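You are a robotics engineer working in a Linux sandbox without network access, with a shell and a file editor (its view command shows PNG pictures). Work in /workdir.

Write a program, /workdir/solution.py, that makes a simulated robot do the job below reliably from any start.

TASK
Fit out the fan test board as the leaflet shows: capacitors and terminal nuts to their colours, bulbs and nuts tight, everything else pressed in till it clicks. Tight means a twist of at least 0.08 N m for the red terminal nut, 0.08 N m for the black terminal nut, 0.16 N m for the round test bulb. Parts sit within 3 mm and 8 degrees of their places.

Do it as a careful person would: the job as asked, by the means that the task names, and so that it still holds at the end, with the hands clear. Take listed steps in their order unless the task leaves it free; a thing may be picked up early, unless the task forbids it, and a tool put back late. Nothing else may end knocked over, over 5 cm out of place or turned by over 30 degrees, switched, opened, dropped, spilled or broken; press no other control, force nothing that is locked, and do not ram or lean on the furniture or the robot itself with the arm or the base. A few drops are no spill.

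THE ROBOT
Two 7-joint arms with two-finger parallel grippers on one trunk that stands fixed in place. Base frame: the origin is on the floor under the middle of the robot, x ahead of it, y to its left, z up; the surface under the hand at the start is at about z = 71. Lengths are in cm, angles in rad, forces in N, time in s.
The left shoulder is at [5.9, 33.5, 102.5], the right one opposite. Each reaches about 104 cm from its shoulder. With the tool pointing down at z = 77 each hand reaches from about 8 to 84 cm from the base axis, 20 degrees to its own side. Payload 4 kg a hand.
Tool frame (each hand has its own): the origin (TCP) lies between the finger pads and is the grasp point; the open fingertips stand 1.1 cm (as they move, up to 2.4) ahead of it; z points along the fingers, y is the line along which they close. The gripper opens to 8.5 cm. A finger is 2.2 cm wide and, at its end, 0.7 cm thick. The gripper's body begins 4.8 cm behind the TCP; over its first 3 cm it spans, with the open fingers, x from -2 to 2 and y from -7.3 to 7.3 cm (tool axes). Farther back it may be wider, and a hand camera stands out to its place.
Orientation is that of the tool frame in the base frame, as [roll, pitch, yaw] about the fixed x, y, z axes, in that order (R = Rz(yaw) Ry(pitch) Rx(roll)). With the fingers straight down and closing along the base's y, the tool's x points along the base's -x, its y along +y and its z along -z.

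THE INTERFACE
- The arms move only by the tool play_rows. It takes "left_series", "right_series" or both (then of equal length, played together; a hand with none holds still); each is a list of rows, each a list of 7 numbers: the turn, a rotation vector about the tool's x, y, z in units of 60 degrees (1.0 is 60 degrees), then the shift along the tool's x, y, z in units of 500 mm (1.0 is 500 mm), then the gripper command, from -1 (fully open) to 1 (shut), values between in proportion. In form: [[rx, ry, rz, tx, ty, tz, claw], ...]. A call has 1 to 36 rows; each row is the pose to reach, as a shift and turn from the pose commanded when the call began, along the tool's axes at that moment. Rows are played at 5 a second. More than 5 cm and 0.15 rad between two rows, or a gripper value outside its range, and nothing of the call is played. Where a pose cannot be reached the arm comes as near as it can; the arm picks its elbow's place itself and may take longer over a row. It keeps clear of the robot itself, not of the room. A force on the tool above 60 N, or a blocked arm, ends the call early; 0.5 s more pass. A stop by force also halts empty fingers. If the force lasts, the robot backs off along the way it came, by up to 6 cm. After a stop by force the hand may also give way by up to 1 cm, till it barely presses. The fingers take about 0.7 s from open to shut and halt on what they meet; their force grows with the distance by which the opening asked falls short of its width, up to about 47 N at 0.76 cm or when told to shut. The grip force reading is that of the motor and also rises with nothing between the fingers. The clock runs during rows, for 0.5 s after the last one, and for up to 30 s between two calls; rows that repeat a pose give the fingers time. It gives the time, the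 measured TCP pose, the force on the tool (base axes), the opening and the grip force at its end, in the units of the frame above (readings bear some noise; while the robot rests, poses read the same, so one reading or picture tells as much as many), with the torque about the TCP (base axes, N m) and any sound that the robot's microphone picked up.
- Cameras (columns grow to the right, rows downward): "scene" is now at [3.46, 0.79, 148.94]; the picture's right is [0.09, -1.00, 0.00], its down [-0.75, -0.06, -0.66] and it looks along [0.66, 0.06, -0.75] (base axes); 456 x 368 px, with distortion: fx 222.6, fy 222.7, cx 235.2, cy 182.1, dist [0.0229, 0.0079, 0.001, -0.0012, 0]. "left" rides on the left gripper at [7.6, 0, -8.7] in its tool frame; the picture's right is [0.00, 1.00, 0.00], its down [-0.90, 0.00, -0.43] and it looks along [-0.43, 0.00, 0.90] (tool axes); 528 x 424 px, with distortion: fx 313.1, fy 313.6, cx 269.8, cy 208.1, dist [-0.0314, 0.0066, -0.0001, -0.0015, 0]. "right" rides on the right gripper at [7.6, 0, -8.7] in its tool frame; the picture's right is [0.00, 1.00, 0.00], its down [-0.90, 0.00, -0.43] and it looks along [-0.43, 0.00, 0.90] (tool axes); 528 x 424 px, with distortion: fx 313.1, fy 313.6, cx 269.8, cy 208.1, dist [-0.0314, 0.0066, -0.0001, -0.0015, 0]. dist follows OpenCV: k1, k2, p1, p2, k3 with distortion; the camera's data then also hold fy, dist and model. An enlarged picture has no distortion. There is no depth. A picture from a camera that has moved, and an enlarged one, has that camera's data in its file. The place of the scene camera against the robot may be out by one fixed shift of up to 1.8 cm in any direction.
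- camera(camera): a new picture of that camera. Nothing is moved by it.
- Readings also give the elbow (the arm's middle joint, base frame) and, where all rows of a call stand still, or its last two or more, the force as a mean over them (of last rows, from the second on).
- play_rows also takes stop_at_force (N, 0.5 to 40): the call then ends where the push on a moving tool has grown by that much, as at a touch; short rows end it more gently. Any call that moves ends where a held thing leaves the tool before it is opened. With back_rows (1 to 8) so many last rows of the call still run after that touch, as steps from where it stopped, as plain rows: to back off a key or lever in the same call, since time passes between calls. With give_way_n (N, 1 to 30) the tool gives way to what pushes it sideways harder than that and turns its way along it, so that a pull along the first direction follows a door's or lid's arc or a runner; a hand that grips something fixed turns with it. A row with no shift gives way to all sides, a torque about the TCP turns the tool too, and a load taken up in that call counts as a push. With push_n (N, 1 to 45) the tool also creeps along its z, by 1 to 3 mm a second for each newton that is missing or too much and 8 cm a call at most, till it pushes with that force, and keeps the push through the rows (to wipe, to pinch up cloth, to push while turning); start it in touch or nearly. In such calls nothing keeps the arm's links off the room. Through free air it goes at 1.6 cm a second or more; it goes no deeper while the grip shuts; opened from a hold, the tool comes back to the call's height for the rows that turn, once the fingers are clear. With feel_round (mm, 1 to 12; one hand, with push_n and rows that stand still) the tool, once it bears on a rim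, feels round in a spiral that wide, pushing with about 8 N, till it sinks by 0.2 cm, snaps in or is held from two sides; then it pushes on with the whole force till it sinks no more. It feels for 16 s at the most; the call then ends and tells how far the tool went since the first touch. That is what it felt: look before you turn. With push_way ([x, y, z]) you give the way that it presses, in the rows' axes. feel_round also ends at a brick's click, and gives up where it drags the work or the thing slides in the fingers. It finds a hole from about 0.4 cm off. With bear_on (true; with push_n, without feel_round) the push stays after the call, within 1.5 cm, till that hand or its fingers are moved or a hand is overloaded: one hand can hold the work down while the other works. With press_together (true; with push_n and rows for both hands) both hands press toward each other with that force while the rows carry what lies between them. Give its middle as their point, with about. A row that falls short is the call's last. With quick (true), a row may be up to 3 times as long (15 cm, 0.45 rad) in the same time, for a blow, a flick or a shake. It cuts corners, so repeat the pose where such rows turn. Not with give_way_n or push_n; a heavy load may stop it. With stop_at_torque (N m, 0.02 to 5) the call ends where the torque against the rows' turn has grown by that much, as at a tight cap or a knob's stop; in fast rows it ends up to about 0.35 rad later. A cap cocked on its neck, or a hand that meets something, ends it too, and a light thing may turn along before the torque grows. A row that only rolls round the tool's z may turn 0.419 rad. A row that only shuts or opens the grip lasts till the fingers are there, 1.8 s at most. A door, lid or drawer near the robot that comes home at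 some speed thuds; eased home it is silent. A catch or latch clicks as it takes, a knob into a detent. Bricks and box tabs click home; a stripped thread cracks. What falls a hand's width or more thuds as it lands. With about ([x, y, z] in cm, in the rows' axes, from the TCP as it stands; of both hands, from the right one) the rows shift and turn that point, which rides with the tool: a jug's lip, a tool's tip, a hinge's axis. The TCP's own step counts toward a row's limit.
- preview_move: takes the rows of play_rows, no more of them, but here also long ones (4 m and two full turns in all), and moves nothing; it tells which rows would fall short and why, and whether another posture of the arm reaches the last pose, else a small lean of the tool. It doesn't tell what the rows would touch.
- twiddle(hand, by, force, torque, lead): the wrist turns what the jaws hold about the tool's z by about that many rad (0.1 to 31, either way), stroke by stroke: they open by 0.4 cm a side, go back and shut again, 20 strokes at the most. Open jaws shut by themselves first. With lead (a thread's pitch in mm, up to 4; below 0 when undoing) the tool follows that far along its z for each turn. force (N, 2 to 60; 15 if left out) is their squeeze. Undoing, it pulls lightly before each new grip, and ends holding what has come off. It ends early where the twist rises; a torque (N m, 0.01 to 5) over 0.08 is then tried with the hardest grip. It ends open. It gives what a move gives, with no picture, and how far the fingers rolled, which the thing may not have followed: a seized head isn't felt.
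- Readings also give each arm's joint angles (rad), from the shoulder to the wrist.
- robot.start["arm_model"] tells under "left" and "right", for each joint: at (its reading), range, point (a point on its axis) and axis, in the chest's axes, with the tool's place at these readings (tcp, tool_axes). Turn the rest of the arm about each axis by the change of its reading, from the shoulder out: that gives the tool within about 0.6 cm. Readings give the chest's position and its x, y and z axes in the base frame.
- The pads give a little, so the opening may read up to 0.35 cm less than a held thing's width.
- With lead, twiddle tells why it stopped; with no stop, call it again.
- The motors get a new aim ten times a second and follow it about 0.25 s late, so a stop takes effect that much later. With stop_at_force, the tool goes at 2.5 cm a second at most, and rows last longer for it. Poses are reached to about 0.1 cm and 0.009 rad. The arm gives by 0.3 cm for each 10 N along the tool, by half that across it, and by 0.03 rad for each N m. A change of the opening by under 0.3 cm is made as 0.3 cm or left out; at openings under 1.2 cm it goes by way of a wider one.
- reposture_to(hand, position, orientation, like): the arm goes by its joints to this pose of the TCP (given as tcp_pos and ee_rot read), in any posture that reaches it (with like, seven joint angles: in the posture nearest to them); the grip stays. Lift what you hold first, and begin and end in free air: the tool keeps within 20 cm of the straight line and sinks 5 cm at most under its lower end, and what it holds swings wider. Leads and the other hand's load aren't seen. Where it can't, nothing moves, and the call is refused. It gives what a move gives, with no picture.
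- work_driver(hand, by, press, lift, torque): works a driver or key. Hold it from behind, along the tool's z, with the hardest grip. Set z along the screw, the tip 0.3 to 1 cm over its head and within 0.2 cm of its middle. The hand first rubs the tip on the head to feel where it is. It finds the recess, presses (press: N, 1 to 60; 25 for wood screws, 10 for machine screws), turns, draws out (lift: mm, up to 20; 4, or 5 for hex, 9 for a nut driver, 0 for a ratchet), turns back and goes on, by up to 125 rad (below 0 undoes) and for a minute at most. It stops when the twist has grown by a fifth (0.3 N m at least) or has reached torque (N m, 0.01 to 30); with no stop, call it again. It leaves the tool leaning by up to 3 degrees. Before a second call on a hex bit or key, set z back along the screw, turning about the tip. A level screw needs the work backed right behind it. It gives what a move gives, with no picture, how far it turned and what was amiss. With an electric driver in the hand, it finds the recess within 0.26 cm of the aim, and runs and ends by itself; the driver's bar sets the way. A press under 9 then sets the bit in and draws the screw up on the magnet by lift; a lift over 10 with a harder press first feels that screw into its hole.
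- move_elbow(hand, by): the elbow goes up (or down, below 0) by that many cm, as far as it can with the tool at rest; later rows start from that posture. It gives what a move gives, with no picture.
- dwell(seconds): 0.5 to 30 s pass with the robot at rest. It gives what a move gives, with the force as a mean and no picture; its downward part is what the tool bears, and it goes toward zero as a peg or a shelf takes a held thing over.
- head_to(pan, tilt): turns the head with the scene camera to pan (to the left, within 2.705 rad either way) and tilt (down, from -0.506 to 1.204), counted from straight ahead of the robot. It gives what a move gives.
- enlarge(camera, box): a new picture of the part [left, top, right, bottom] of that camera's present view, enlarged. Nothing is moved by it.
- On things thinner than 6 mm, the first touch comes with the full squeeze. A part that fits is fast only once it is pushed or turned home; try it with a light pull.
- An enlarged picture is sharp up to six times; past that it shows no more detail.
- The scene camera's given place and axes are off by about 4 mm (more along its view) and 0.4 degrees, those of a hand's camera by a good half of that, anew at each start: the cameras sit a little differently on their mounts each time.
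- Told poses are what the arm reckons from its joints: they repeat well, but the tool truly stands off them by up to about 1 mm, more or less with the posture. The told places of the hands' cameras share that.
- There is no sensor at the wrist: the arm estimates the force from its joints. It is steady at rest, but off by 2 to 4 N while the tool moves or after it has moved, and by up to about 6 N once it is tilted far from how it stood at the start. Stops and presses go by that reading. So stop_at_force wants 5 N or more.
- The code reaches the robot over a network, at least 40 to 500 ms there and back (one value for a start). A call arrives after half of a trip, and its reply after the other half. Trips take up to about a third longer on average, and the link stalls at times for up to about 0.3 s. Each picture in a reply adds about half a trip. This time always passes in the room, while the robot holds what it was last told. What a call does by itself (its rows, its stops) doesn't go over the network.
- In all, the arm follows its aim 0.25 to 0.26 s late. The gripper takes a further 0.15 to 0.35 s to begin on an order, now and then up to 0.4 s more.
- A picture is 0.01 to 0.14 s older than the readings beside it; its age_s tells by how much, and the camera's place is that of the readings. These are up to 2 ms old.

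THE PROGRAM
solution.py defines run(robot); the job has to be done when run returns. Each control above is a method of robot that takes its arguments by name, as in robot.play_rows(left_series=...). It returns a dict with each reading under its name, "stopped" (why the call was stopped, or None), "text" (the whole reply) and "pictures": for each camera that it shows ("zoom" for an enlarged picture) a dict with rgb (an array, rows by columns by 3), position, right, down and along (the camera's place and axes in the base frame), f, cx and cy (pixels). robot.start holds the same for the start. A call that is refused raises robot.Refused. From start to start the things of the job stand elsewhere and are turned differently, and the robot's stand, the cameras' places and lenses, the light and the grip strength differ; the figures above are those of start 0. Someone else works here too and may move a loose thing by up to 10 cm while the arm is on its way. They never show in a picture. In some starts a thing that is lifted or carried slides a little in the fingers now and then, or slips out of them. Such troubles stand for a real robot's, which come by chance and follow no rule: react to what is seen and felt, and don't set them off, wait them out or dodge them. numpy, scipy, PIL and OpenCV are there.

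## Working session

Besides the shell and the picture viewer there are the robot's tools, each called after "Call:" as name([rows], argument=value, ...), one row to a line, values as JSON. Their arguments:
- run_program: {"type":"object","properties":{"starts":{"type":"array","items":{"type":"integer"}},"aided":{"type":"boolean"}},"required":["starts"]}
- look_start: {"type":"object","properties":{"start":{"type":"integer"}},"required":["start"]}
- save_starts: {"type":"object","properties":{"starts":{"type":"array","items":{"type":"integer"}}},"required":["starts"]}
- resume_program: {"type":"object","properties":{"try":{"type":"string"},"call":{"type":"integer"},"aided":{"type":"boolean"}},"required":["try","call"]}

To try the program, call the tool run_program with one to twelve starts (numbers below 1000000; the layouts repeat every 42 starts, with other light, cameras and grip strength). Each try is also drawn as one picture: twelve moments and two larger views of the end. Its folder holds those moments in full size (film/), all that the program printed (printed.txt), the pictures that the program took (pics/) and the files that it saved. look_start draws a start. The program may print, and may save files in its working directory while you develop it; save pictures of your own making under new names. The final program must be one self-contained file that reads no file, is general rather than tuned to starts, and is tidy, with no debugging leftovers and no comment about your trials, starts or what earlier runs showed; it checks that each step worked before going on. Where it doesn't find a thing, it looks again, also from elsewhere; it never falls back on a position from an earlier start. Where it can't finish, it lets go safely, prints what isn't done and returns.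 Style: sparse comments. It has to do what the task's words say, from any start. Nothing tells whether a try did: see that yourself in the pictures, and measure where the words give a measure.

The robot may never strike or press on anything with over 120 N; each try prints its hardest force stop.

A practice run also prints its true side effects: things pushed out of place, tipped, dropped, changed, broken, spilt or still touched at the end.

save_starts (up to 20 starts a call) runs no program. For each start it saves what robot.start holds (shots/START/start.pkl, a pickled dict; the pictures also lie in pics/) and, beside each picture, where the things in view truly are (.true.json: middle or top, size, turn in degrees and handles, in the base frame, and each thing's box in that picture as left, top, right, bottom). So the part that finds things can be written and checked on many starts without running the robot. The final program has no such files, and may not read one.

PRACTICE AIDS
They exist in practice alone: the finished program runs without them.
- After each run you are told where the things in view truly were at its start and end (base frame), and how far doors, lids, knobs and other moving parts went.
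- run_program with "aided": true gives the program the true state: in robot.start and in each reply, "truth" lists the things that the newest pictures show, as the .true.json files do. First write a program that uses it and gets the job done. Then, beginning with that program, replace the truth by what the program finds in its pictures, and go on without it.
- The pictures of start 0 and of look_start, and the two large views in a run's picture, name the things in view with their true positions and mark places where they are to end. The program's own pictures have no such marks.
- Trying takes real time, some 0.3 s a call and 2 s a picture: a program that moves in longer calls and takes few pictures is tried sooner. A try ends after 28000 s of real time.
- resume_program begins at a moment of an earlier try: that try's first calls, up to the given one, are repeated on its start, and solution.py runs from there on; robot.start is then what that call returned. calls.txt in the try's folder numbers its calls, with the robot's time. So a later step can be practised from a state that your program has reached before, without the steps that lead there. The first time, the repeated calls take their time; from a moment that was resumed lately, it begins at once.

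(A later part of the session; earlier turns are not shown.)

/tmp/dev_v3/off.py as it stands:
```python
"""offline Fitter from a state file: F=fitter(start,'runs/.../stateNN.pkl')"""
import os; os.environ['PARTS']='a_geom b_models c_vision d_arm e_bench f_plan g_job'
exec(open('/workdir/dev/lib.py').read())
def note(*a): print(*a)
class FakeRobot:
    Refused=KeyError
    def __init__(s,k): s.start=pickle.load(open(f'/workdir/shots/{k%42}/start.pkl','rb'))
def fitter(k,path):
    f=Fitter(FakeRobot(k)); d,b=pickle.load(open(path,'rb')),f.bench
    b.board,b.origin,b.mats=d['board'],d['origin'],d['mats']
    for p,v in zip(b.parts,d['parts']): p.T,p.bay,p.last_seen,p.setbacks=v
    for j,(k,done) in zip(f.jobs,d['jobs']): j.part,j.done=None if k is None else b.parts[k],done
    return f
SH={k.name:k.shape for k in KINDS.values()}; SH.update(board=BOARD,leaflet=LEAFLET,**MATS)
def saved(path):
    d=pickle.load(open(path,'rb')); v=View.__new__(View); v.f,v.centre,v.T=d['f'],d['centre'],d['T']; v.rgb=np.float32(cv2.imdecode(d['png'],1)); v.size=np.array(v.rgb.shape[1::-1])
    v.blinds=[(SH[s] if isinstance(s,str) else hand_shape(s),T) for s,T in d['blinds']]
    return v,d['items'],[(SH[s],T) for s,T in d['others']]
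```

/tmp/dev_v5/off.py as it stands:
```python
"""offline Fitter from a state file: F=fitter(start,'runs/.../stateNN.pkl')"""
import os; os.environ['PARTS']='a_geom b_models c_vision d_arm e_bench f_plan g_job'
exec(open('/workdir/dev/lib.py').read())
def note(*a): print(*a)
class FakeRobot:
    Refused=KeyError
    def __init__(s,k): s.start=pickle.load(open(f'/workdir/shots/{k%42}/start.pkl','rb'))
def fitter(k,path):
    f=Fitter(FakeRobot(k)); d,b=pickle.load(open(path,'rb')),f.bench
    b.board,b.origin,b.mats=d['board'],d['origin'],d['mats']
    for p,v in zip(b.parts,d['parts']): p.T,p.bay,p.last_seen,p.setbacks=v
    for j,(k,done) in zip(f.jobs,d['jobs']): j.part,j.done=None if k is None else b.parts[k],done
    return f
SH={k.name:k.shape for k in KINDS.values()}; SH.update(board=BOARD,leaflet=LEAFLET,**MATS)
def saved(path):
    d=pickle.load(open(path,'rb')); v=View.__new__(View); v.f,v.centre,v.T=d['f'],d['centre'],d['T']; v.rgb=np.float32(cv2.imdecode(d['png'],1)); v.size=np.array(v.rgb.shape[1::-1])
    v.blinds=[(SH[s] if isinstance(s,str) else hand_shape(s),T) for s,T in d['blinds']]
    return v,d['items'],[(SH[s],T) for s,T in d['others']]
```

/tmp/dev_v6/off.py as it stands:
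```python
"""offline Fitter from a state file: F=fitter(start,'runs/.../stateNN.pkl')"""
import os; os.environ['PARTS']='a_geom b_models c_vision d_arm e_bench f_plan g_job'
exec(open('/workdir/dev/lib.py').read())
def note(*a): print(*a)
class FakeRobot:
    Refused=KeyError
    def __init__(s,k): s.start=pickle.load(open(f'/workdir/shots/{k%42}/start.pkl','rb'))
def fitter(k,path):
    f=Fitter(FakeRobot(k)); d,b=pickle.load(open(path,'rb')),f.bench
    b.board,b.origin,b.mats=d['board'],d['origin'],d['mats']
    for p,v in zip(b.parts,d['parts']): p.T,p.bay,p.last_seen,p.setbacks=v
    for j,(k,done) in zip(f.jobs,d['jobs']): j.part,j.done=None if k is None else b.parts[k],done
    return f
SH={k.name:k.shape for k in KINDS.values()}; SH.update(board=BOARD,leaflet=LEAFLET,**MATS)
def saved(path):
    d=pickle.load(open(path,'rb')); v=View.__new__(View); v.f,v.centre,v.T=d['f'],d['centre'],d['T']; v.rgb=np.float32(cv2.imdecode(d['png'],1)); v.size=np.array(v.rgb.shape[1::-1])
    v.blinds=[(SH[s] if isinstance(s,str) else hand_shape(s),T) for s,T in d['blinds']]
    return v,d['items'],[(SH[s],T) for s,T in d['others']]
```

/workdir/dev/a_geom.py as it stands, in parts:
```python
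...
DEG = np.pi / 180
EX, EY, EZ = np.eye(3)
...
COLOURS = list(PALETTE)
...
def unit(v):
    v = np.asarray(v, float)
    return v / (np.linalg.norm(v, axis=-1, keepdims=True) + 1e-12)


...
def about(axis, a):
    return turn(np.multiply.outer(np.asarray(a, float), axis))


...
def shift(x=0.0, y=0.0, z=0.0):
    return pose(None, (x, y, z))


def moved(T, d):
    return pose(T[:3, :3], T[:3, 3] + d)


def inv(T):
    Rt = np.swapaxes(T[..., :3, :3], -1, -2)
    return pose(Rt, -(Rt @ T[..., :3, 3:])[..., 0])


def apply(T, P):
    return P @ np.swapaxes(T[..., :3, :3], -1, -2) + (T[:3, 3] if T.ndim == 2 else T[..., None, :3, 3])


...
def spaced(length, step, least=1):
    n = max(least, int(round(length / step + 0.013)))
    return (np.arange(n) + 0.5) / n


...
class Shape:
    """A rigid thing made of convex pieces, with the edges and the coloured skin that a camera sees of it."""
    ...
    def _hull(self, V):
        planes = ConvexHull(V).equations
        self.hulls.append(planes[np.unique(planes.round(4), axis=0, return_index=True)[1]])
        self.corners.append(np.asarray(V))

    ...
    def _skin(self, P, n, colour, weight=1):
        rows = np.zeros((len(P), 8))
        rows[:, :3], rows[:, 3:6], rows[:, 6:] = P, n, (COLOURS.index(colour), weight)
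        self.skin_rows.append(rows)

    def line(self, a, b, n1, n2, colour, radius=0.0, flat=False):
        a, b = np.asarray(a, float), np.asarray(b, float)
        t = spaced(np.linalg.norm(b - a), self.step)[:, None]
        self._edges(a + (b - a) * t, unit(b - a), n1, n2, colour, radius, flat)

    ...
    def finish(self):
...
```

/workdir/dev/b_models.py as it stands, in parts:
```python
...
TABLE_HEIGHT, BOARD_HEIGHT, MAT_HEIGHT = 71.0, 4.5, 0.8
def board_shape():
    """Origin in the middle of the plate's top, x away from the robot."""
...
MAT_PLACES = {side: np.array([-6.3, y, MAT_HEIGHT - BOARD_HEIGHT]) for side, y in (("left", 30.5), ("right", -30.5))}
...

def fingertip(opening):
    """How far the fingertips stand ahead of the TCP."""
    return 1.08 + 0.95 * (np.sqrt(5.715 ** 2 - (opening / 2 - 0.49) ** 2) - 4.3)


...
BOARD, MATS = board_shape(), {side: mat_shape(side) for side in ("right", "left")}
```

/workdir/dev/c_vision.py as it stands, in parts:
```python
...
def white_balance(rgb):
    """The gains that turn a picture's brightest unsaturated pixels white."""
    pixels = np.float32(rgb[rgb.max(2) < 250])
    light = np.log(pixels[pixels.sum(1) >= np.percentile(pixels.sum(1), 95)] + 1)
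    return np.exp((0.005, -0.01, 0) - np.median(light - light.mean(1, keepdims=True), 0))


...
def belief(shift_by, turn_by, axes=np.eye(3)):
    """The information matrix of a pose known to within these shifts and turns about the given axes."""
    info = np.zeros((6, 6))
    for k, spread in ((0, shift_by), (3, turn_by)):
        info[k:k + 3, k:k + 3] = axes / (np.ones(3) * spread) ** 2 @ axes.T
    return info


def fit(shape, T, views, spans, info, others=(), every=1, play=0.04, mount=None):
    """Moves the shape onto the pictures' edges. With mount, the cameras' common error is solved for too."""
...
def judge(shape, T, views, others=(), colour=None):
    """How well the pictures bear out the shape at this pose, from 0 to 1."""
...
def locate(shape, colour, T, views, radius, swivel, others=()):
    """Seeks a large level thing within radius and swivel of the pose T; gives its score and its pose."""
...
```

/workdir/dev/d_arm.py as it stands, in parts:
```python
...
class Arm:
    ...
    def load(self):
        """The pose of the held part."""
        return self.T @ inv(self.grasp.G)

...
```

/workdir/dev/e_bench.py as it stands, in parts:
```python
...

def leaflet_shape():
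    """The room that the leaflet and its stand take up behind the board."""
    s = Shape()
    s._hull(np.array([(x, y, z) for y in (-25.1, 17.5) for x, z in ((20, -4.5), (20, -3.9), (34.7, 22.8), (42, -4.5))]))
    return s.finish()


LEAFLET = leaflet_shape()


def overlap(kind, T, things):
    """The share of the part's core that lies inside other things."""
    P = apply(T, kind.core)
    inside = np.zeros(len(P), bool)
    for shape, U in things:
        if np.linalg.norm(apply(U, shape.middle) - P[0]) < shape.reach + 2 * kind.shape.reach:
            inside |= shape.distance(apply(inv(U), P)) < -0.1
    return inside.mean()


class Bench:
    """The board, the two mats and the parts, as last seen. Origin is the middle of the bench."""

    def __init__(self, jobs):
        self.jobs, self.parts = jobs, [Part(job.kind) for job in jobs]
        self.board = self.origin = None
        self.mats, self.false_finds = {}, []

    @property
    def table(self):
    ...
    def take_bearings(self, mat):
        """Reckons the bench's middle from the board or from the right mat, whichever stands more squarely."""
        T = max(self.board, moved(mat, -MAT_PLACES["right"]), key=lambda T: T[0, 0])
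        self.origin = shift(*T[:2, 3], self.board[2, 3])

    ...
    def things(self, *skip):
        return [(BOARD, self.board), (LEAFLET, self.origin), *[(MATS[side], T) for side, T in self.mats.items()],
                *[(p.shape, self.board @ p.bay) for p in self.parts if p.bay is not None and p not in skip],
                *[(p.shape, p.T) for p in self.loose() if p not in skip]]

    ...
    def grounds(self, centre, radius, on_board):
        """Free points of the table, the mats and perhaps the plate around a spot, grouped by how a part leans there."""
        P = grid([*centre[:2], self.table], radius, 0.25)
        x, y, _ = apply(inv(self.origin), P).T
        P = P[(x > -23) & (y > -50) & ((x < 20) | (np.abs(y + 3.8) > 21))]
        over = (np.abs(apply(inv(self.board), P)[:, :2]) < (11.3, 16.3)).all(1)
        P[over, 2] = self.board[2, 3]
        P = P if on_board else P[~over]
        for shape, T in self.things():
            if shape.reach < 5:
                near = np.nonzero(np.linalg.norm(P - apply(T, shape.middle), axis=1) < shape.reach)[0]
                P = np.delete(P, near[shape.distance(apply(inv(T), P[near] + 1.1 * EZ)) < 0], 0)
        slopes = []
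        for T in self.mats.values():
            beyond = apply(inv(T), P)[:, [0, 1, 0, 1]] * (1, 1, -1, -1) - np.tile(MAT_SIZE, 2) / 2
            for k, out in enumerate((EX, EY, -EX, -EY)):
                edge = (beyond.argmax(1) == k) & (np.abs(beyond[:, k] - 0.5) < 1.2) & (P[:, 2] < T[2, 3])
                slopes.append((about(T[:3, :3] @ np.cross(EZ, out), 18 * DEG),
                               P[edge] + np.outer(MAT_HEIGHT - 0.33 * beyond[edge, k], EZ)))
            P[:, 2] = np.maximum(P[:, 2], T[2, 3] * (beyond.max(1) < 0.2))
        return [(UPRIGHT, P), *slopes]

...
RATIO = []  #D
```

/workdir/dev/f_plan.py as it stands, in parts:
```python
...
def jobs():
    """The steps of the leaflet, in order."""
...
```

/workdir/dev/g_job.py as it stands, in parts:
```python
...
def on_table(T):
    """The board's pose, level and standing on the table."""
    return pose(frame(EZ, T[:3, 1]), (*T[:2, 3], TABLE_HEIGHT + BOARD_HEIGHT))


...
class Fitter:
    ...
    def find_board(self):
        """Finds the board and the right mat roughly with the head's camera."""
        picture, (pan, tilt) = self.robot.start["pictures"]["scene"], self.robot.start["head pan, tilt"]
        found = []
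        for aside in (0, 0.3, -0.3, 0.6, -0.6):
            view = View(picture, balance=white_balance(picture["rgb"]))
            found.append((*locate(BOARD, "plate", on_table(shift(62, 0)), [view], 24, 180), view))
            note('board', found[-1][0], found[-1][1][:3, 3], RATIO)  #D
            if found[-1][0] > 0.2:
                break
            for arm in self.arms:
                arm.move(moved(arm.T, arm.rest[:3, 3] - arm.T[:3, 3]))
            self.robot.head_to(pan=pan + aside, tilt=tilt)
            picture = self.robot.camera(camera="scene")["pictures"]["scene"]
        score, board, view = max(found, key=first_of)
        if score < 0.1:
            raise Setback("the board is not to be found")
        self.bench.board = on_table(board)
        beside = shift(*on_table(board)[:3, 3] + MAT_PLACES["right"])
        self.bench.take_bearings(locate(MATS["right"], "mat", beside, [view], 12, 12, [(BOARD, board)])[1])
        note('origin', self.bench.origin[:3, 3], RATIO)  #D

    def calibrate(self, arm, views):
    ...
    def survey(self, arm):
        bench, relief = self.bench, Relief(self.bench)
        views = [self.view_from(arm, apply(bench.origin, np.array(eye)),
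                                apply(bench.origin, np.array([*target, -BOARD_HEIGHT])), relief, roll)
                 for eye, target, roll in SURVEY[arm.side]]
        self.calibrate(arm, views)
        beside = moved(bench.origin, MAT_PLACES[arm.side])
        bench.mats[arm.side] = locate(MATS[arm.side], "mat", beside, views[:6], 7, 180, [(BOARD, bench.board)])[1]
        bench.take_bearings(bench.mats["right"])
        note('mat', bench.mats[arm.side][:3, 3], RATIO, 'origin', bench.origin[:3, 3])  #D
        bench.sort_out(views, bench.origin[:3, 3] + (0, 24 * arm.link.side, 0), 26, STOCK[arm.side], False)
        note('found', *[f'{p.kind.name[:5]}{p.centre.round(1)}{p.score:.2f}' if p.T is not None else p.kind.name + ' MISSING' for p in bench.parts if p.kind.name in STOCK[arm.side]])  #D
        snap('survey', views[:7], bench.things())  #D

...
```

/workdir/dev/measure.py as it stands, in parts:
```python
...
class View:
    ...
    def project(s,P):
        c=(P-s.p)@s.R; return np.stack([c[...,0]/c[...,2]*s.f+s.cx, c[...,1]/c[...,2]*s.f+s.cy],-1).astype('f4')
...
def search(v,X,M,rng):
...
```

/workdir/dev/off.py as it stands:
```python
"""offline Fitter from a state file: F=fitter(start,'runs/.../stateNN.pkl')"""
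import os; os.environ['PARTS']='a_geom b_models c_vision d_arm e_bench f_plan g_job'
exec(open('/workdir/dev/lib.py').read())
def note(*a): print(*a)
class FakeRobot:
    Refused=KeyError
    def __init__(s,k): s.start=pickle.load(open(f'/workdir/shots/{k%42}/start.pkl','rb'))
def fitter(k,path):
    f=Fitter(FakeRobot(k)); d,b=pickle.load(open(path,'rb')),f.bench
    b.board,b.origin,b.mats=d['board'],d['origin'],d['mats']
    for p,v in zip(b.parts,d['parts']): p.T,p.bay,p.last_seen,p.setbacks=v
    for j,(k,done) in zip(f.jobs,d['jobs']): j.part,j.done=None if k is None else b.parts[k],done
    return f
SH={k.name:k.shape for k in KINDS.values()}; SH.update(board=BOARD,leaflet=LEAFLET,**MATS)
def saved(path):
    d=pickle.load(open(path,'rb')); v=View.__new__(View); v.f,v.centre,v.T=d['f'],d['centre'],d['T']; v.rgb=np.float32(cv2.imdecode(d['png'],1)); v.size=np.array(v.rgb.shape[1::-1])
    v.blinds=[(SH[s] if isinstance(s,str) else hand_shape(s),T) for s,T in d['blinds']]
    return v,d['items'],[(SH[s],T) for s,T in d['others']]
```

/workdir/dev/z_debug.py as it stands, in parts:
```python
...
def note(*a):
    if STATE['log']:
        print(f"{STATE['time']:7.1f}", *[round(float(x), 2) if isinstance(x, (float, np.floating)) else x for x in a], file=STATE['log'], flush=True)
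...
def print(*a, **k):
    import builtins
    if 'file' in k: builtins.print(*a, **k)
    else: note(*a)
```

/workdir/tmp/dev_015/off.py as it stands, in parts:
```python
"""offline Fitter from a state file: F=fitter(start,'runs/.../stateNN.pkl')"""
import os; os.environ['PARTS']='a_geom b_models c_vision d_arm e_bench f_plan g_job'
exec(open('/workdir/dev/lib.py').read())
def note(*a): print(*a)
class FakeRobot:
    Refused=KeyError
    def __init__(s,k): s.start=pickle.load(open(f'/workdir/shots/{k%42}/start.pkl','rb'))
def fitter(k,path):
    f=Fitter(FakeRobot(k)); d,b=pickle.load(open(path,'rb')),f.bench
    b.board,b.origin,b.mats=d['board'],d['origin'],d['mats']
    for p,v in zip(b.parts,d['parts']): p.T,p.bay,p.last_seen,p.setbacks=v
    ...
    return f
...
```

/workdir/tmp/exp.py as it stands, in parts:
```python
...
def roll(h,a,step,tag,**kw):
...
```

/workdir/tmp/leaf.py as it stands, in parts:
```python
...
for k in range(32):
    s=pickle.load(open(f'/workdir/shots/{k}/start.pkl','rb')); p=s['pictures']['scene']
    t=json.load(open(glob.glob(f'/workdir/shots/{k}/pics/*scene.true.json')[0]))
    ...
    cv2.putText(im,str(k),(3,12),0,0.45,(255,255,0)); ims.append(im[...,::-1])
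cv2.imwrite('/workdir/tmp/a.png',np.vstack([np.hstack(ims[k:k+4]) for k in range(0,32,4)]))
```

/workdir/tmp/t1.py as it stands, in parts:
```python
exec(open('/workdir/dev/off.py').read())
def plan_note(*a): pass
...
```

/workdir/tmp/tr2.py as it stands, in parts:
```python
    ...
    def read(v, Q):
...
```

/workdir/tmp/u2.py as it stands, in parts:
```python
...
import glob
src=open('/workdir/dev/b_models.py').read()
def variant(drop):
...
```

```bash
cd /workdir && cat > tmp/t_leaf.py <<'EOF'
exec(open('/workdir/dev/off.py').read())
import glob,json,time
def sheet(lean=29,w=42,h=29.7):
    s, up = Shape(0.6), about(EY, lean * DEG) @ EZ * h
    corners, front = np.array([w/2*EY, -w/2*EY, -w/2*EY+up, w/2*EY+up]), unit(np.cross(up, EY))
    s._hull(np.vstack([corners, corners[:2] + 21 * EX]))
    for a, b in zip(corners, np.roll(corners, -1, 0)):
        s.line(a, b, front, front, "white", flat=True)
        s._skin(a + (b - a) * spaced(20, 1)[:, None] + 0.6 * unit(np.cross(front, b - a)), front, "white")
    return s.finish()
L=sheet()
ims=[]
for k in list(range(32))+[68,110]:
    s=pickle.load(open(f'/workdir/shots/{k}/start.pkl','rb')); p=s['pictures']['scene']
    view=View(p,balance=white_balance(p['rgb']))
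    b=locate(BOARD,'plate',on_table(shift(62,0)),[view],24,180)[1]
    B=Bench(jobs()); B.board=on_table(b)
    B.take_bearings(locate(MATS["right"], "mat", shift(*on_table(b)[:3, 3] + MAT_PLACES["right"]), [view], 12, 12, [(BOARD, b)])[1])
    t0=time.time()
    sc,T=locate(L,'white',moved(B.origin,np.array([20.5,-3.8,-4.5])),[view],9,12,[(BOARD,b)])
    print(k,round(sc,2),(T[:3,3]-B.origin[:3,3]).round(1),round(np.arctan2(T[1,0],T[0,0])/DEG,1),RATIO,round(time.time()-t0,1))
    im=p['rgb'][...,::-1].copy(); im=cv2.resize(np.uint8(view.rgb.clip(0,255))[...,::-1],None,fx=2,fy=2)
    q=view.project(apply(T,L.edges[:,:3]))*2+0.5
    for u in q: cv2.circle(im,(int(u[0]),int(u[1])),1,(0,255,0),-1)
    c=q.mean(0).astype(int); im=np.pad(im,((200,200),(200,200),(0,0)))[c[1]+100:c[1]+320,c[0]+60:c[0]+340]
    im=im.copy(); cv2.putText(im,str(k),(3,12),0,0.45,(0,255,255)); ims.append(im)
ims=[ims[k] for k in (0,2,5,8,14,16,19,24,26,27,32,33)]
cv2.imwrite('/workdir/tmp/a.png',np.vstack([np.hstack(ims[k:k+4]) for k in range(0,12,4)]))
EOF
python3 tmp/t_leaf.py
```

```text
0 0.58 [21.2 -3.6 -4.5] 0.9 [(0.58, 1), (0.58, 1), (0.5, 1)] 0.1
1 0.41 [24.4 -2.2 -4.5] -0.2 [(0.41, 0), (0.29, 5), (0.28, 5)] 0.1
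2 0.46 [21.4 -4.2 -4.5] 0.8 [(0.46, 1), (0.46, 0), (0.46, 0)] 0.1
3 0.41 [20.8 -3.7 -4.5] 0.3 [(0.41, 0), (0.41, 0), (0.31, 0)] 0.2
4 0.48 [21.5 -4.2 -4.5] -0.6 [(0.48, -1), (0.47, -1), (0.45, -1)] 0.1
5 0.4 [21.2 -3.4 -4.5] 0.1 [(0.4, 0), (0.35, 0), (0.32, 1)] 0.1
6 0.49 [21.8 -4.4 -4.5] -0.4 [(0.49, 0), (0.49, 0), (0.4, 4)] 0.1
7 0.43 [21.  -4.3 -4.5] -0.0 [(0.43, 0), (0.42, 0), (0.42, 0)] 0.1
8 0.42 [21.6 -3.9 -4.5] 0.4 [(0.42, 0), (0.42, 0), (0.34, 0)] 0.1
9 0.46 [20.8 -4.1 -4.5] 0.1 [(0.46, 0), (0.46, 0), (0.46, 0)] 0.1
10 0.44 [20.8 -4.2 -4.5] 0.7 [(0.44, 1), (0.44, 1), (0.36, -4)] 0.1
11 0.48 [20.8 -3.5 -4.5] 0.2 [(0.48, 0), (0.48, 0), (0.47, 0)] 0.1
12 0.57 [21.5 -4.1 -4.5] 0.0 [(0.57, 0), (0.57, 0), (0.56, 0)] 0.2
13 0.55 [21.1 -4.  -4.5] 0.2 [(0.55, 0), (0.55, 0), (0.52, 0)] 0.1
14 0.34 [18.2 -1.8 -4.5] -6.0 [(0.34, -6), (0.33, -6), (0.3, -6)] 0.1
15 0.52 [20.2 -3.8 -4.5] 0.5 [(0.52, 0), (0.51, 1), (0.44, 0)] 0.1
16 0.43 [25.1 -4.5 -4.5] -0.6 [(0.43, -1), (0.42, 0), (0.41, 1)] 0.2
17 0.56 [21.3 -4.  -4.5] 0.5 [(0.56, 1), (0.56, 0), (0.5, 0)] 0.1
18 0.55 [21.7 -3.9 -4.5] 0.6 [(0.55, 1), (0.54, 1), (0.48, 1)] 0.1
19 0.45 [21.5 -4.  -4.5] -0.2 [(0.45, 0), (0.45, 0), (0.29, 1)] 0.1
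20 0.5 [21.7 -4.1 -4.5] 0.3 [(0.5, 0), (0.5, 0), (0.38, 0)] 0.1
21 0.45 [25.  -4.3 -4.5] -0.5 [(0.45, -1), (0.43, 0), (0.43, 0)] 0.1
22 0.55 [21.1 -4.  -4.5] 0.2 [(0.55, 0), (0.54, 0), (0.36, -4)] 0.1
23 0.51 [21.8 -4.2 -4.5] -0.7 [(0.51, -1), (0.51, -1), (0.41, 1)] 0.1
24 0.52 [21.  -4.4 -4.5] 0.3 [(0.52, 0), (0.52, 0), (0.52, 0)] 0.1
25 0.55 [21.4 -4.5 -4.5] 0.5 [(0.55, 0), (0.54, 0), (0.48, 1)] 0.1
26 0.58 [21.6 -4.1 -4.5] 0.2 [(0.58, 0), (0.57, 0), (0.48, 1)] 0.1
27 0.32 [20.8 -3.2 -4.5] 0.1 [(0.32, 0), (0.31, -4), (0.29, 0)] 0.1
28 0.55 [21.4 -4.1 -4.5] 0.1 [(0.55, 0), (0.55, 0), (0.55, 0)] 0.1
29 0.55 [21.4 -4.1 -4.5] 0.2 [(0.55, 0), (0.55, 0), (0.44, -2)] 0.1
30 0.43 [21.9 -2.7 -4.5] -0.2 [(0.43, 0), (0.4, 0), (0.37, -1)] 0.1
31 0.43 [22.  -4.1 -4.5] -0.2 [(0.43, 0), (0.41, 0), (0.38, -1)] 0.1
68 0.57 [20.5 -4.  -4.5] 0.0 [(0.57, 0), (0.57, 0), (0.57, 0)] 0.2
110 0.41 [20.5 -3.5 -4.5] 1.3 [(0.41, 1), (0.41, 1), (0.41, 1)] 0.1
```

View /workdir/tmp/a.png

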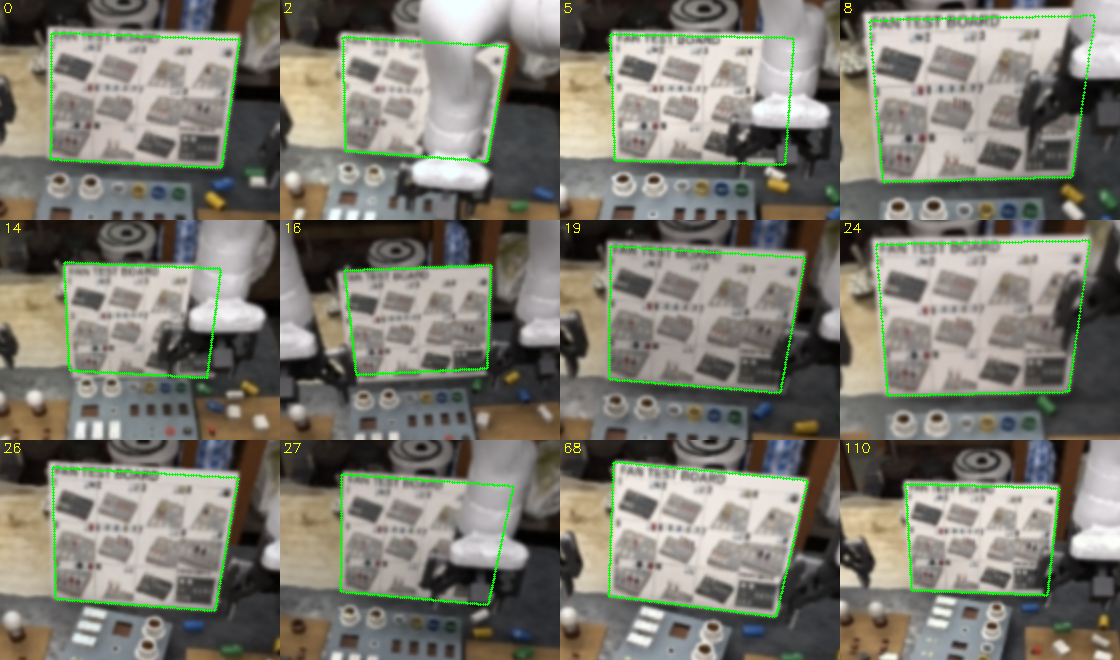

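```bash
cd /workdir && cat > tmp/t_leaf2.py <<'EOF'
src=open('/workdir/tmp/t_leaf.py').read()
exec(src[:src.index('L=sheet()')])
data=[]
for k in list(range(32))+[68,110]:
    s=pickle.load(open(f'/workdir/shots/{k}/start.pkl','rb')); p=s['pictures']['scene']
    view=View(p,balance=white_balance(p['rgb']))
    b=locate(BOARD,'plate',on_table(shift(62,0)),[view],24,180)[1]
    B=Bench(jobs()); B.board=on_table(b)
    B.take_bearings(locate(MATS["right"], "mat", shift(*on_table(b)[:3, 3] + MAT_PLACES["right"]), [view], 12, 12, [(BOARD, b)])[1])
    data.append((k,view,b,B.origin))
res=[]
for lean in (25,28,30,32,35):
  for h in (30,31,32,33,34):
    for w in (42,43,44):
      L=sheet(lean,w,h); sc=[];xs=[]
      for k,view,b,o in [data[i] for i in (0,12,13,17,18,22,24,26,28,29)]:
        T=moved(o,np.array([21,-3.9,-4.5])); T[2,3]=b[2,3]-4.5
        T=fit(L,T,[view],(1.2,1,0.7,0.5,0.3),belief((3, 3, 0.05), (0.001, 0.001, 0.1)),[(BOARD,b)],2,0.15)
        sc.append(judge(L,T,[view],[(BOARD,b)],COLOURS.index('white'))); xs.append((T-o)[:2,3])
      res.append((np.mean(sc),lean,h,w,np.mean(xs,0).round(1),np.std(xs,0).round(2)))
res.sort(key=lambda r:-r[0])
for r in res[:10]: print(r)
_,lean,h,w,*_=res[0]; L=sheet(lean,w,h)
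for k,view,b,o in data:
    sc,T=locate(L,'white',moved(o,np.array([20.5,-3.8,-4.5])),[view],9,12,[(BOARD,b)])
    print(k,round(sc,2),(T[:3,3]-o[:3,3]).round(1)[:2],round(np.arctan2(T[1,0],T[0,0])/DEG,1),end=' | ')
EOF
python3 tmp/t_leaf2.py
```

```text
(np.float64(0.7638091807916763), 28, 31, 43, array([21.3, -3.4]), array([0.18, 0.19]))
(np.float64(0.7506816755423913), 30, 31, 43, array([21.2, -3.5]), array([0.19, 0.18]))
(np.float64(0.721427077710054), 30, 31, 42, array([21.3, -4. ]), array([0.22, 0.18]))
(np.float64(0.7178495650693549), 25, 31, 43, array([21.4, -3.4]), array([0.21, 0.21]))
(np.float64(0.7120286495532689), 28, 31, 42, array([21.3, -3.9]), array([0.22, 0.18]))
(np.float64(0.7108990504943968), 32, 31, 44, array([21.4, -3.4]), array([0.24, 0.33]))
(np.float64(0.7077669672269106), 32, 31, 42, array([21.3, -4.1]), array([0.22, 0.17]))
(np.float64(0.7004886017338651), 32, 31, 43, array([21.2, -3.6]), array([0.24, 0.17]))
(np.float64(0.6970370703497583), 35, 31, 44, array([21.4, -3.4]), array([0.2 , 0.28]))
(np.float64(0.6871515840804558), 25, 31, 42, array([21.3, -3.7]), array([0.23, 0.14]))
0 0.8 [21.2 -3. ] 0.8 | 1 0.52 [21.3 -3.2] -0.3 | 2 0.58 [21.1 -3.5] -0.5 | 3 0.61 [20.8 -3.2] -0.1 | 4 0.67 [21.5 -3.5] -1.4 | 5 0.44 [21.2 -3.9] -0.1 | 6 0.66 [21.8 -3.7] -1.1 | 7 0.45 [21.1 -3.8] -0.2 | 8 0.66 [21.5 -3.3] 0.4 | 9 0.49 [20.9 -3.7] -0.2 | 10 0.59 [21.  -3.8] 0.1 | 11 0.44 [21.  -3.6] 0.4 | 12 0.81 [21.4 -3.4] -0.2 | 13 0.73 [21.2 -3.5] -0.2 | 14 0.47 [16.9 -3.4] -1.8 | 15 0.68 [20.1 -3.2] 0.3 | 16 0.6 [21.8 -3.3] -0.3 | 17 0.77 [21.2 -3.3] 0.2 | 18 0.78 [21.6 -3.4] 0.6 | 19 0.64 [21.6 -3.5] -0.2 | 20 0.68 [21.7 -3.4] 0.2 | 21 0.59 [21.5 -3.2] 0.4 | 22 0.74 [21.1 -3.5] 0.0 | 23 0.74 [21.8 -3.5] -0.8 | 24 0.65 [21.  -3.9] 0.1 | 25 0.79 [21.3 -3.9] 0.5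 | 26 0.81 [21.6 -3.5] 0.2 | 27 0.42 [20.7 -3.9] 0.2 | 28 0.8 [21.4 -3.4] -0.1 | 29 0.77 [21.4 -3.4] -0.1 | 30 0.65 [21.9 -3.3] -0.3 | 31 0.61 [22.  -3.4] -0.3 | 68 0.31 [20.4 -3.4] 0.3 | 110 0.58 [20.6 -3.1] 0.8 | 
```

```bash
cd /workdir && python3 - <<'EOF'
p='dev/e_bench.py'; s=open(p).read()
a=s.index("def leaflet_shape():"); b=s.index("def overlap(")
s=s[:a]+s[b:]
s=s.replace('"""The board, the two mats and the parts, as last seen. Origin is the middle of the bench."""','"""The board, the two mats, the leaflet and the parts, as last seen. Origin is the middle of the bench."""')
s=s.replace("        self.board = self.origin = None\n","        self.board = self.origin = self.leaflet = None\n")
s=s.replace("return [(BOARD, self.board), (LEAFLET, self.origin), *[","return [(BOARD, self.board), (LEAFLET, self.leaflet), *[")
s=s.replace('''        x, y, _ = apply(inv(self.origin), P).T
        P = P[(x > -23) & (y > -50) & ((x < 20) | (np.abs(y + 3.8) > 21))]
''','''        (x, y, _), (behind, aside, _) = (apply(inv(T), P).T for T in (self.origin, self.leaflet))
        P = P[(x > -23) & (y > -50) & ((behind < 0) | (np.abs(aside) > LEAFLET.high[1]))]
''')
open(p,'w').write(s)
p='dev/b_models.py'; s=open(p).read()
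s=s.replace('''def fingertip(opening):''','''def leaflet_shape():
    """The sheet on its stand; origin on the table, in the middle of its foot."""
    s, up = Shape(0.6), 31 * about(EY, 29 * DEG) @ EZ
    corners, front = np.array([21.5 * EY, -21.5 * EY, up - 21.5 * EY, up + 21.5 * EY]), unit(np.cross(up, EY))
    s._hull(np.vstack([corners, corners[:2] + 22 * EX]))
    for a, b in zip(corners, np.roll(corners, -1, 0)):
        s.line(a, b, front, front, "white", flat=True)
        s._skin(a + (b - a) * spaced(20, 1)[:, None] + 0.6 * unit(np.cross(front, b - a)), front, "white")
    return s.finish()


def fingertip(opening):''')
open(p,'w').write(s)
p='dev/g_job.py'; s=open(p).read()
s=s.replace('''        """Finds the board and the right mat roughly with the head's camera."""''','''        """Finds the board, the right mat and the leaflet roughly with the head's camera."""''')
s=s.replace('''        note('origin', self.bench.origin[:3, 3], RATIO)  #D
''','''        behind = moved(self.bench.origin, LEAFLET_PLACE)
        score, leaflet = locate(LEAFLET, "white", behind, [view], 9, 12, [(BOARD, board)])
        self.bench.leaflet = moved(leaflet if score > 0.2 else behind, -EX)  # a little nearer, to be safe
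        note('origin', self.bench.origin[:3, 3], 'leaflet', score, (leaflet - self.bench.origin)[:2, 3])  #D
''')
s=s.replace('''        bench.take_bearings(bench.mats["right"])
''','''        before = bench.origin
        bench.take_bearings(bench.mats["right"])
        bench.leaflet = bench.origin @ inv(before) @ bench.leaflet
''')
open(p,'w').write(s)
EOF
grep -nE "^(BOARD|MATS|MAT_PLACES|MAT_SIZE|HOLDERS)" -A1 dev/b_models.py; python3 tmp/pick.py 029_start136 4 1041.8 1049.8 1051.7 1069.0 1095.8 1101.0 1110.5 1115.7 1139.4
```

```text
86:MAT_SIZE = (27.0, 25.5)
87:MAT_PLACES = {side: np.array([-6.3, y, MAT_HEIGHT - BOARD_HEIGHT]) for side, y in (("left", 30.5), ("right", -30.5))}
88:HOLDERS = {"lens": [(-7.5, -7.5)], "fuse": [(0.5, -8), (0.5, 0), (0.5, 8)], "link": [(-8, 3.5), (-8, 9.5)],
89-           "bulb": [(9.5, -5), (9.5, 5)]}
--
184:BOARD, MATS = board_shape(), {side: mat_shape(side) for side in ("right", "left")}
```

View /workdir/tmp/a.png

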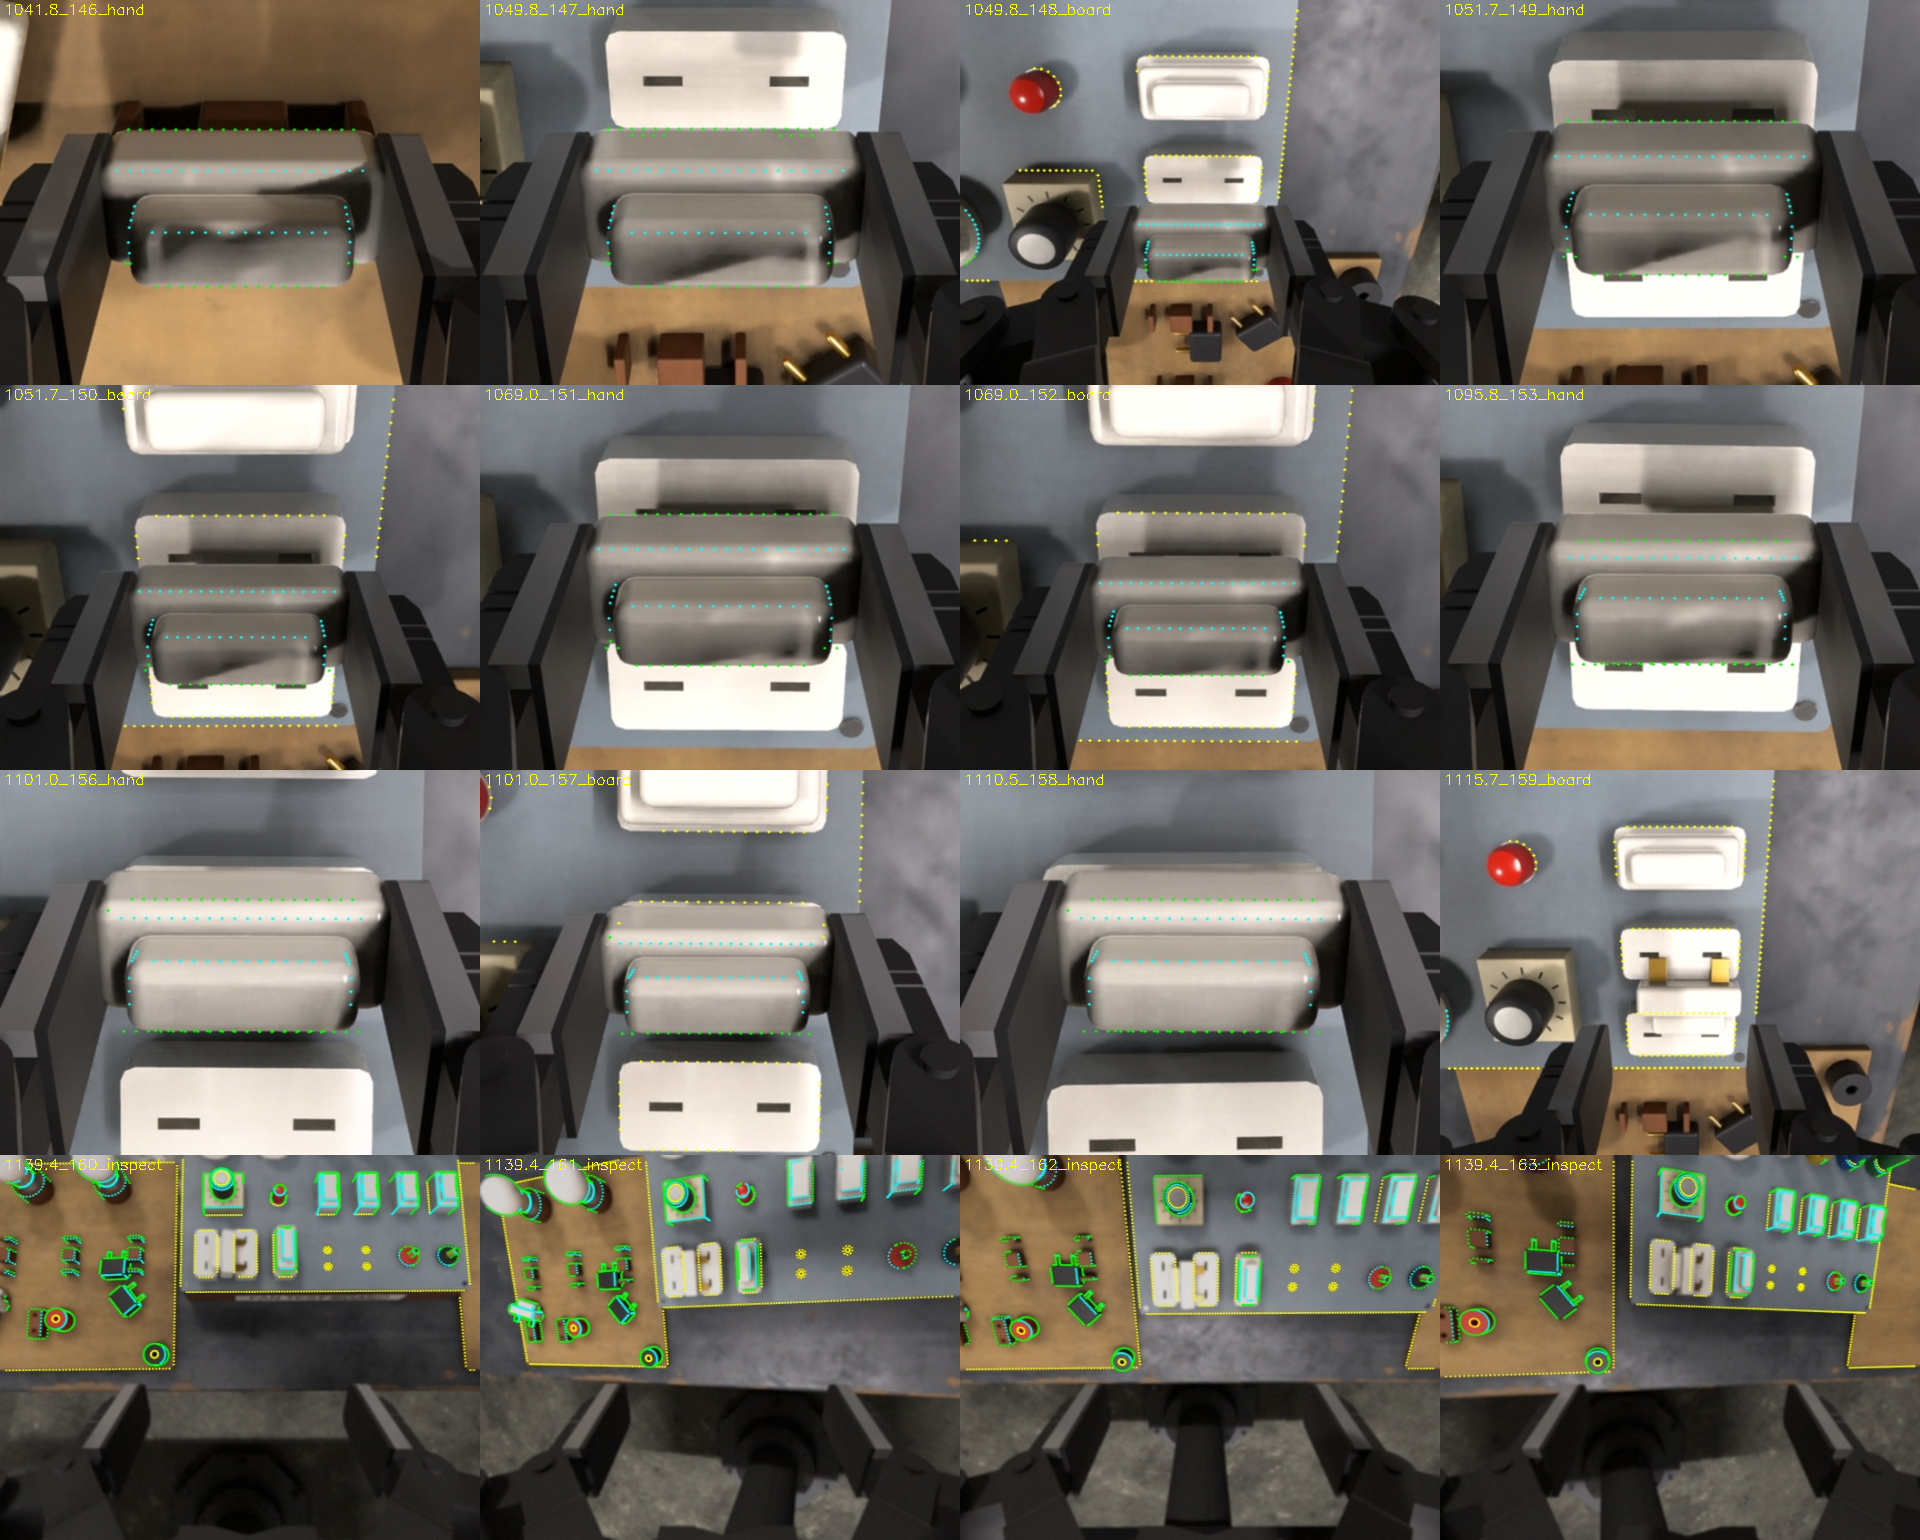

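```bash
cd /workdir && python3 - <<'EOF'
p='dev/b_models.py'; s=open(p).read()
s=s.replace('''BOARD, MATS = board_shape(), {side''','''BOARD, LEAFLET, MATS = board_shape(), leaflet_shape(), {side''')
s=s.replace('''HOLDERS = {"lens"''','''LEAFLET_PLACE = np.array([21.3, -3.5, -BOARD_HEIGHT])
HOLDERS = {"lens"''')
open(p,'w').write(s)
EOF
cat > tmp/slides.py <<'EOF'
import glob,re
for f in sorted(glob.glob('/workdir/runs/02[2369]_*/log.txt')):
    job='';w='';tilt=''
    L=open(f).read().splitlines()
    for i,l in enumerate(L):
        if '=====' in l: job=' '.join(l.split()[3:5])
        m=re.search(r'> (pick|insert|shift|set down|hand over) \w+ \S+ w (\S+)',l)
        if m: w=m.group(2); act=m.group(1); t=re.search(r"'tilt', (\d+)",l); tilt=t.group(1) if t else '-'
        if 'in hand' in l and ' None slid' in l and 'bulb' not in job:
            br=re.findall(r'\[([^\]]*)\]',l)
            d=[float(x) for x in br[2].split()]; r=[float(x) for x in br[3].split()]
            if max(abs(d[0]),abs(d[2]))>0.09 or abs(r[1])>2:
                nxt=next((x for x in L[i:] if 'TOUCH' in x or 'SETBACK' in x),'')
                print(f.split('/')[-2],l.split()[0],job[:12].ljust(12),w,act[:4],tilt,'gate',br[0],'rank',br[1],'dx %.2f dz %.2f rot %.1f'%(d[0],d[2],r[1]),'|',' '.join(nxt.split()[1:6]))
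EOF
python3 tmp/slides.py
```

```text
023_start22 1138.2 link at      1.4 hand - gate 0.35 0.56 rank -0.1  8.  dx -0.02 dz 0.32 rot 5.0 | TOUCH link 0.23 of 1.05
023_start27 677.8 white capaci 2.4 inse 0 gate 0.38 0.52 rank 16.7 20.5 dx -0.03 dz 0.26 rot -0.1 | TOUCH white capacitor -0.51 of
023_start27 1039.4 fuse at      2.0 inse 0 gate 0.37 0.45 rank 5.9 6.9 dx -0.01 dz 0.18 rot -0.7 | TOUCH fuse -0.54 of 1.1
023_start30 355.6 rocker at    2.2 hand - gate 0.07 0.42 rank -15.   14.1 dx 0.38 dz 0.45 rot 4.2 | TOUCH rocker -0.01 of 1.1
023_start30 541.1 lens at      1.7 hand - gate 0.05 0.35 rank 2.1 3.6 dx 0.24 dz 0.06 rot 2.0 | TOUCH lens -0.85 of 1.0
023_start30 606.0 white capaci 2.4 hand - gate 0.01 0.09 rank -8.9 -6.1 dx 0.03 dz -0.86 rot -11.6 | SETBACK the left hand missed
023_start30 638.5 white capaci 2.4 hand - gate 0.19 0.19 rank -7.6 -3.7 dx -0.18 dz -0.78 rot 1.0 | SETBACK the left hand missed
023_start30 1122.8 fuse at      2.0 hand - gate 0.55 0.75 rank  9.6 16.1 dx 0.01 dz 0.22 rot -2.4 | TOUCH fuse 0.19 of 1.1
026_start26 925.5 green capaci 2.4 hand - gate 0.17 0.17 rank 2.6 8.7 dx -0.29 dz 0.25 rot -1.4 | TOUCH green capacitor -0.61 of
026_start68 135.2 rocker at    2.2 hand - gate 0.04 0.2  rank -2.3  3.1 dx -0.39 dz 1.20 rot -24.1 | TOUCH rocker -0.15 of 1.1
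026_start68 894.9 yellow capac 2.4 hand - gate 0.37 0.46 rank -0.7  8.2 dx -0.13 dz 0.35 rot 1.9 | TOUCH yellow capacitor -0.32 of
026_start68 1063.4 green capaci 2.4 hand - gate 0.16 0.16 rank 6.3 8.1 dx -0.06 dz 0.11 rot 0.9 | TOUCH green capacitor -0.8 of
026_start70 197.8 rocker at    2.2 inse 1 gate 0.38 0.52 rank 13.3 16.8 dx -0.04 dz 0.32 rot 1.6 | TOUCH rocker -0.06 of 1.1
026_start70 962.8 fuse at      2.0 hand - gate 0.28 0.51 rank 15.9 17.3 dx 0.19 dz 0.08 rot 2.5 | TOUCH fuse -0.5 of 1.1
026_start70 1795.6 black nut    2.44 inse 0 gate 0.25 0.37 rank  9.8 10.5 dx 0.06 dz -0.16 rot 0.1 | TOUCH black nut -0.6 of
026_start70 2728.0 link at      3.5 set  15 gate -0.06  0.06 rank -3.  10.7 dx 0.18 dz 0.47 rot 0.3 | TOUCH link -0.83 of 1.05
029_start128 790.7 green capaci 2.4 hand - gate 0.17 0.17 rank 2.4 7.9 dx -0.18 dz 0.16 rot -0.9 | TOUCH green capacitor -0.37 of
029_start136 134.2 rocker at    2.2 hand - gate 0.27 0.4  rank -7.3 13.5 dx 0.08 dz 0.42 rot 3.0 | TOUCH rocker -0.28 of 1.1
029_start136 721.6 yellow capac 2.4 inse 45 gate 0.64 0.71 rank 15.  26.3 dx 0.15 dz 0.22 rot 6.8 | TOUCH yellow capacitor -0.04 of
029_start136 1051.7 fuse at      4.6 inse 0 gate 0.39 0.52 rank  9.8 10.3 dx 0.17 dz -0.07 rot -5.3 | TOUCH fuse -0.14 of 1.1
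029_start136 2060.1 fuse at      2.0 hand - gate 0.18 0.37 rank 15.6 11.6 dx 0.08 dz 0.19 rot 0.5 | TOUCH fuse 0.2 of 1.1
029_start136 2345.5 fuse at      1.2 hand - gate 0.2  0.43 rank -3.9 17.  dx 0.12 dz 0.23 rot -0.0 | TOUCH fuse 0.1 of 1.1
029_start140 504.0 knob at      2.54 inse 0 gate 0.12 0.42 rank 19.3 20.2 dx -0.02 dz -0.33 rot 0.0 | TOUCH knob -0.99 of 1.1
029_start140 1185.4 fuse at      2.0 hand - gate 0.42 0.54 rank  9.  11.7 dx -0.07 dz 0.21 rot -2.3 | TOUCH fuse -0.38 of 1.1
029_start140 1330.9 link at      3.2 inse 0 gate 0.21 0.43 rank 7.6 8.3 dx 0.06 dz 0.24 rot 0.6 | TOUCH link -0.89 of 1.05
029_start142 332.5 rocker at    2.2 hand - gate 0.3  0.47 rank 13.2 15.3 dx -0.01 dz 0.26 rot 1.2 | TOUCH rocker -0.68 of 1.1
029_start142 1338.4 link at      1.4 hand - gate 0.11 0.43 rank -2.2  7.6 dx 0.39 dz 0.12 rot -1.1 | TOUCH link -1.03 of 1.05
029_start148 1261.9 fuse at      4.6 hand - gate 0.35 0.41 rank 0.7 3.6 dx 0.15 dz 0.16 rot -0.0 | TOUCH fuse 0.35 of 1.1
029_start148 1329.7 fuse at      2.0 inse 4 gate 0.28 0.39 rank -0.3  6.4 dx 0.16 dz 0.43 rot 0.2 | TOUCH fuse 0.35 of 1.1
029_start148 1332.2 fuse at      2.0 inse 4 gate 0.4  0.56 rank -1.6  2.7 dx 0.11 dz 0.27 rot 2.3 | TOUCH fuse 0.35 of 1.1
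029_start148 1457.0 link at      1.4 inse 0 gate 0.38 0.54 rank 0.2 2.7 dx -0.05 dz 0.48 rot 3.4 | TOUCH link 0.18 of 1.05
```

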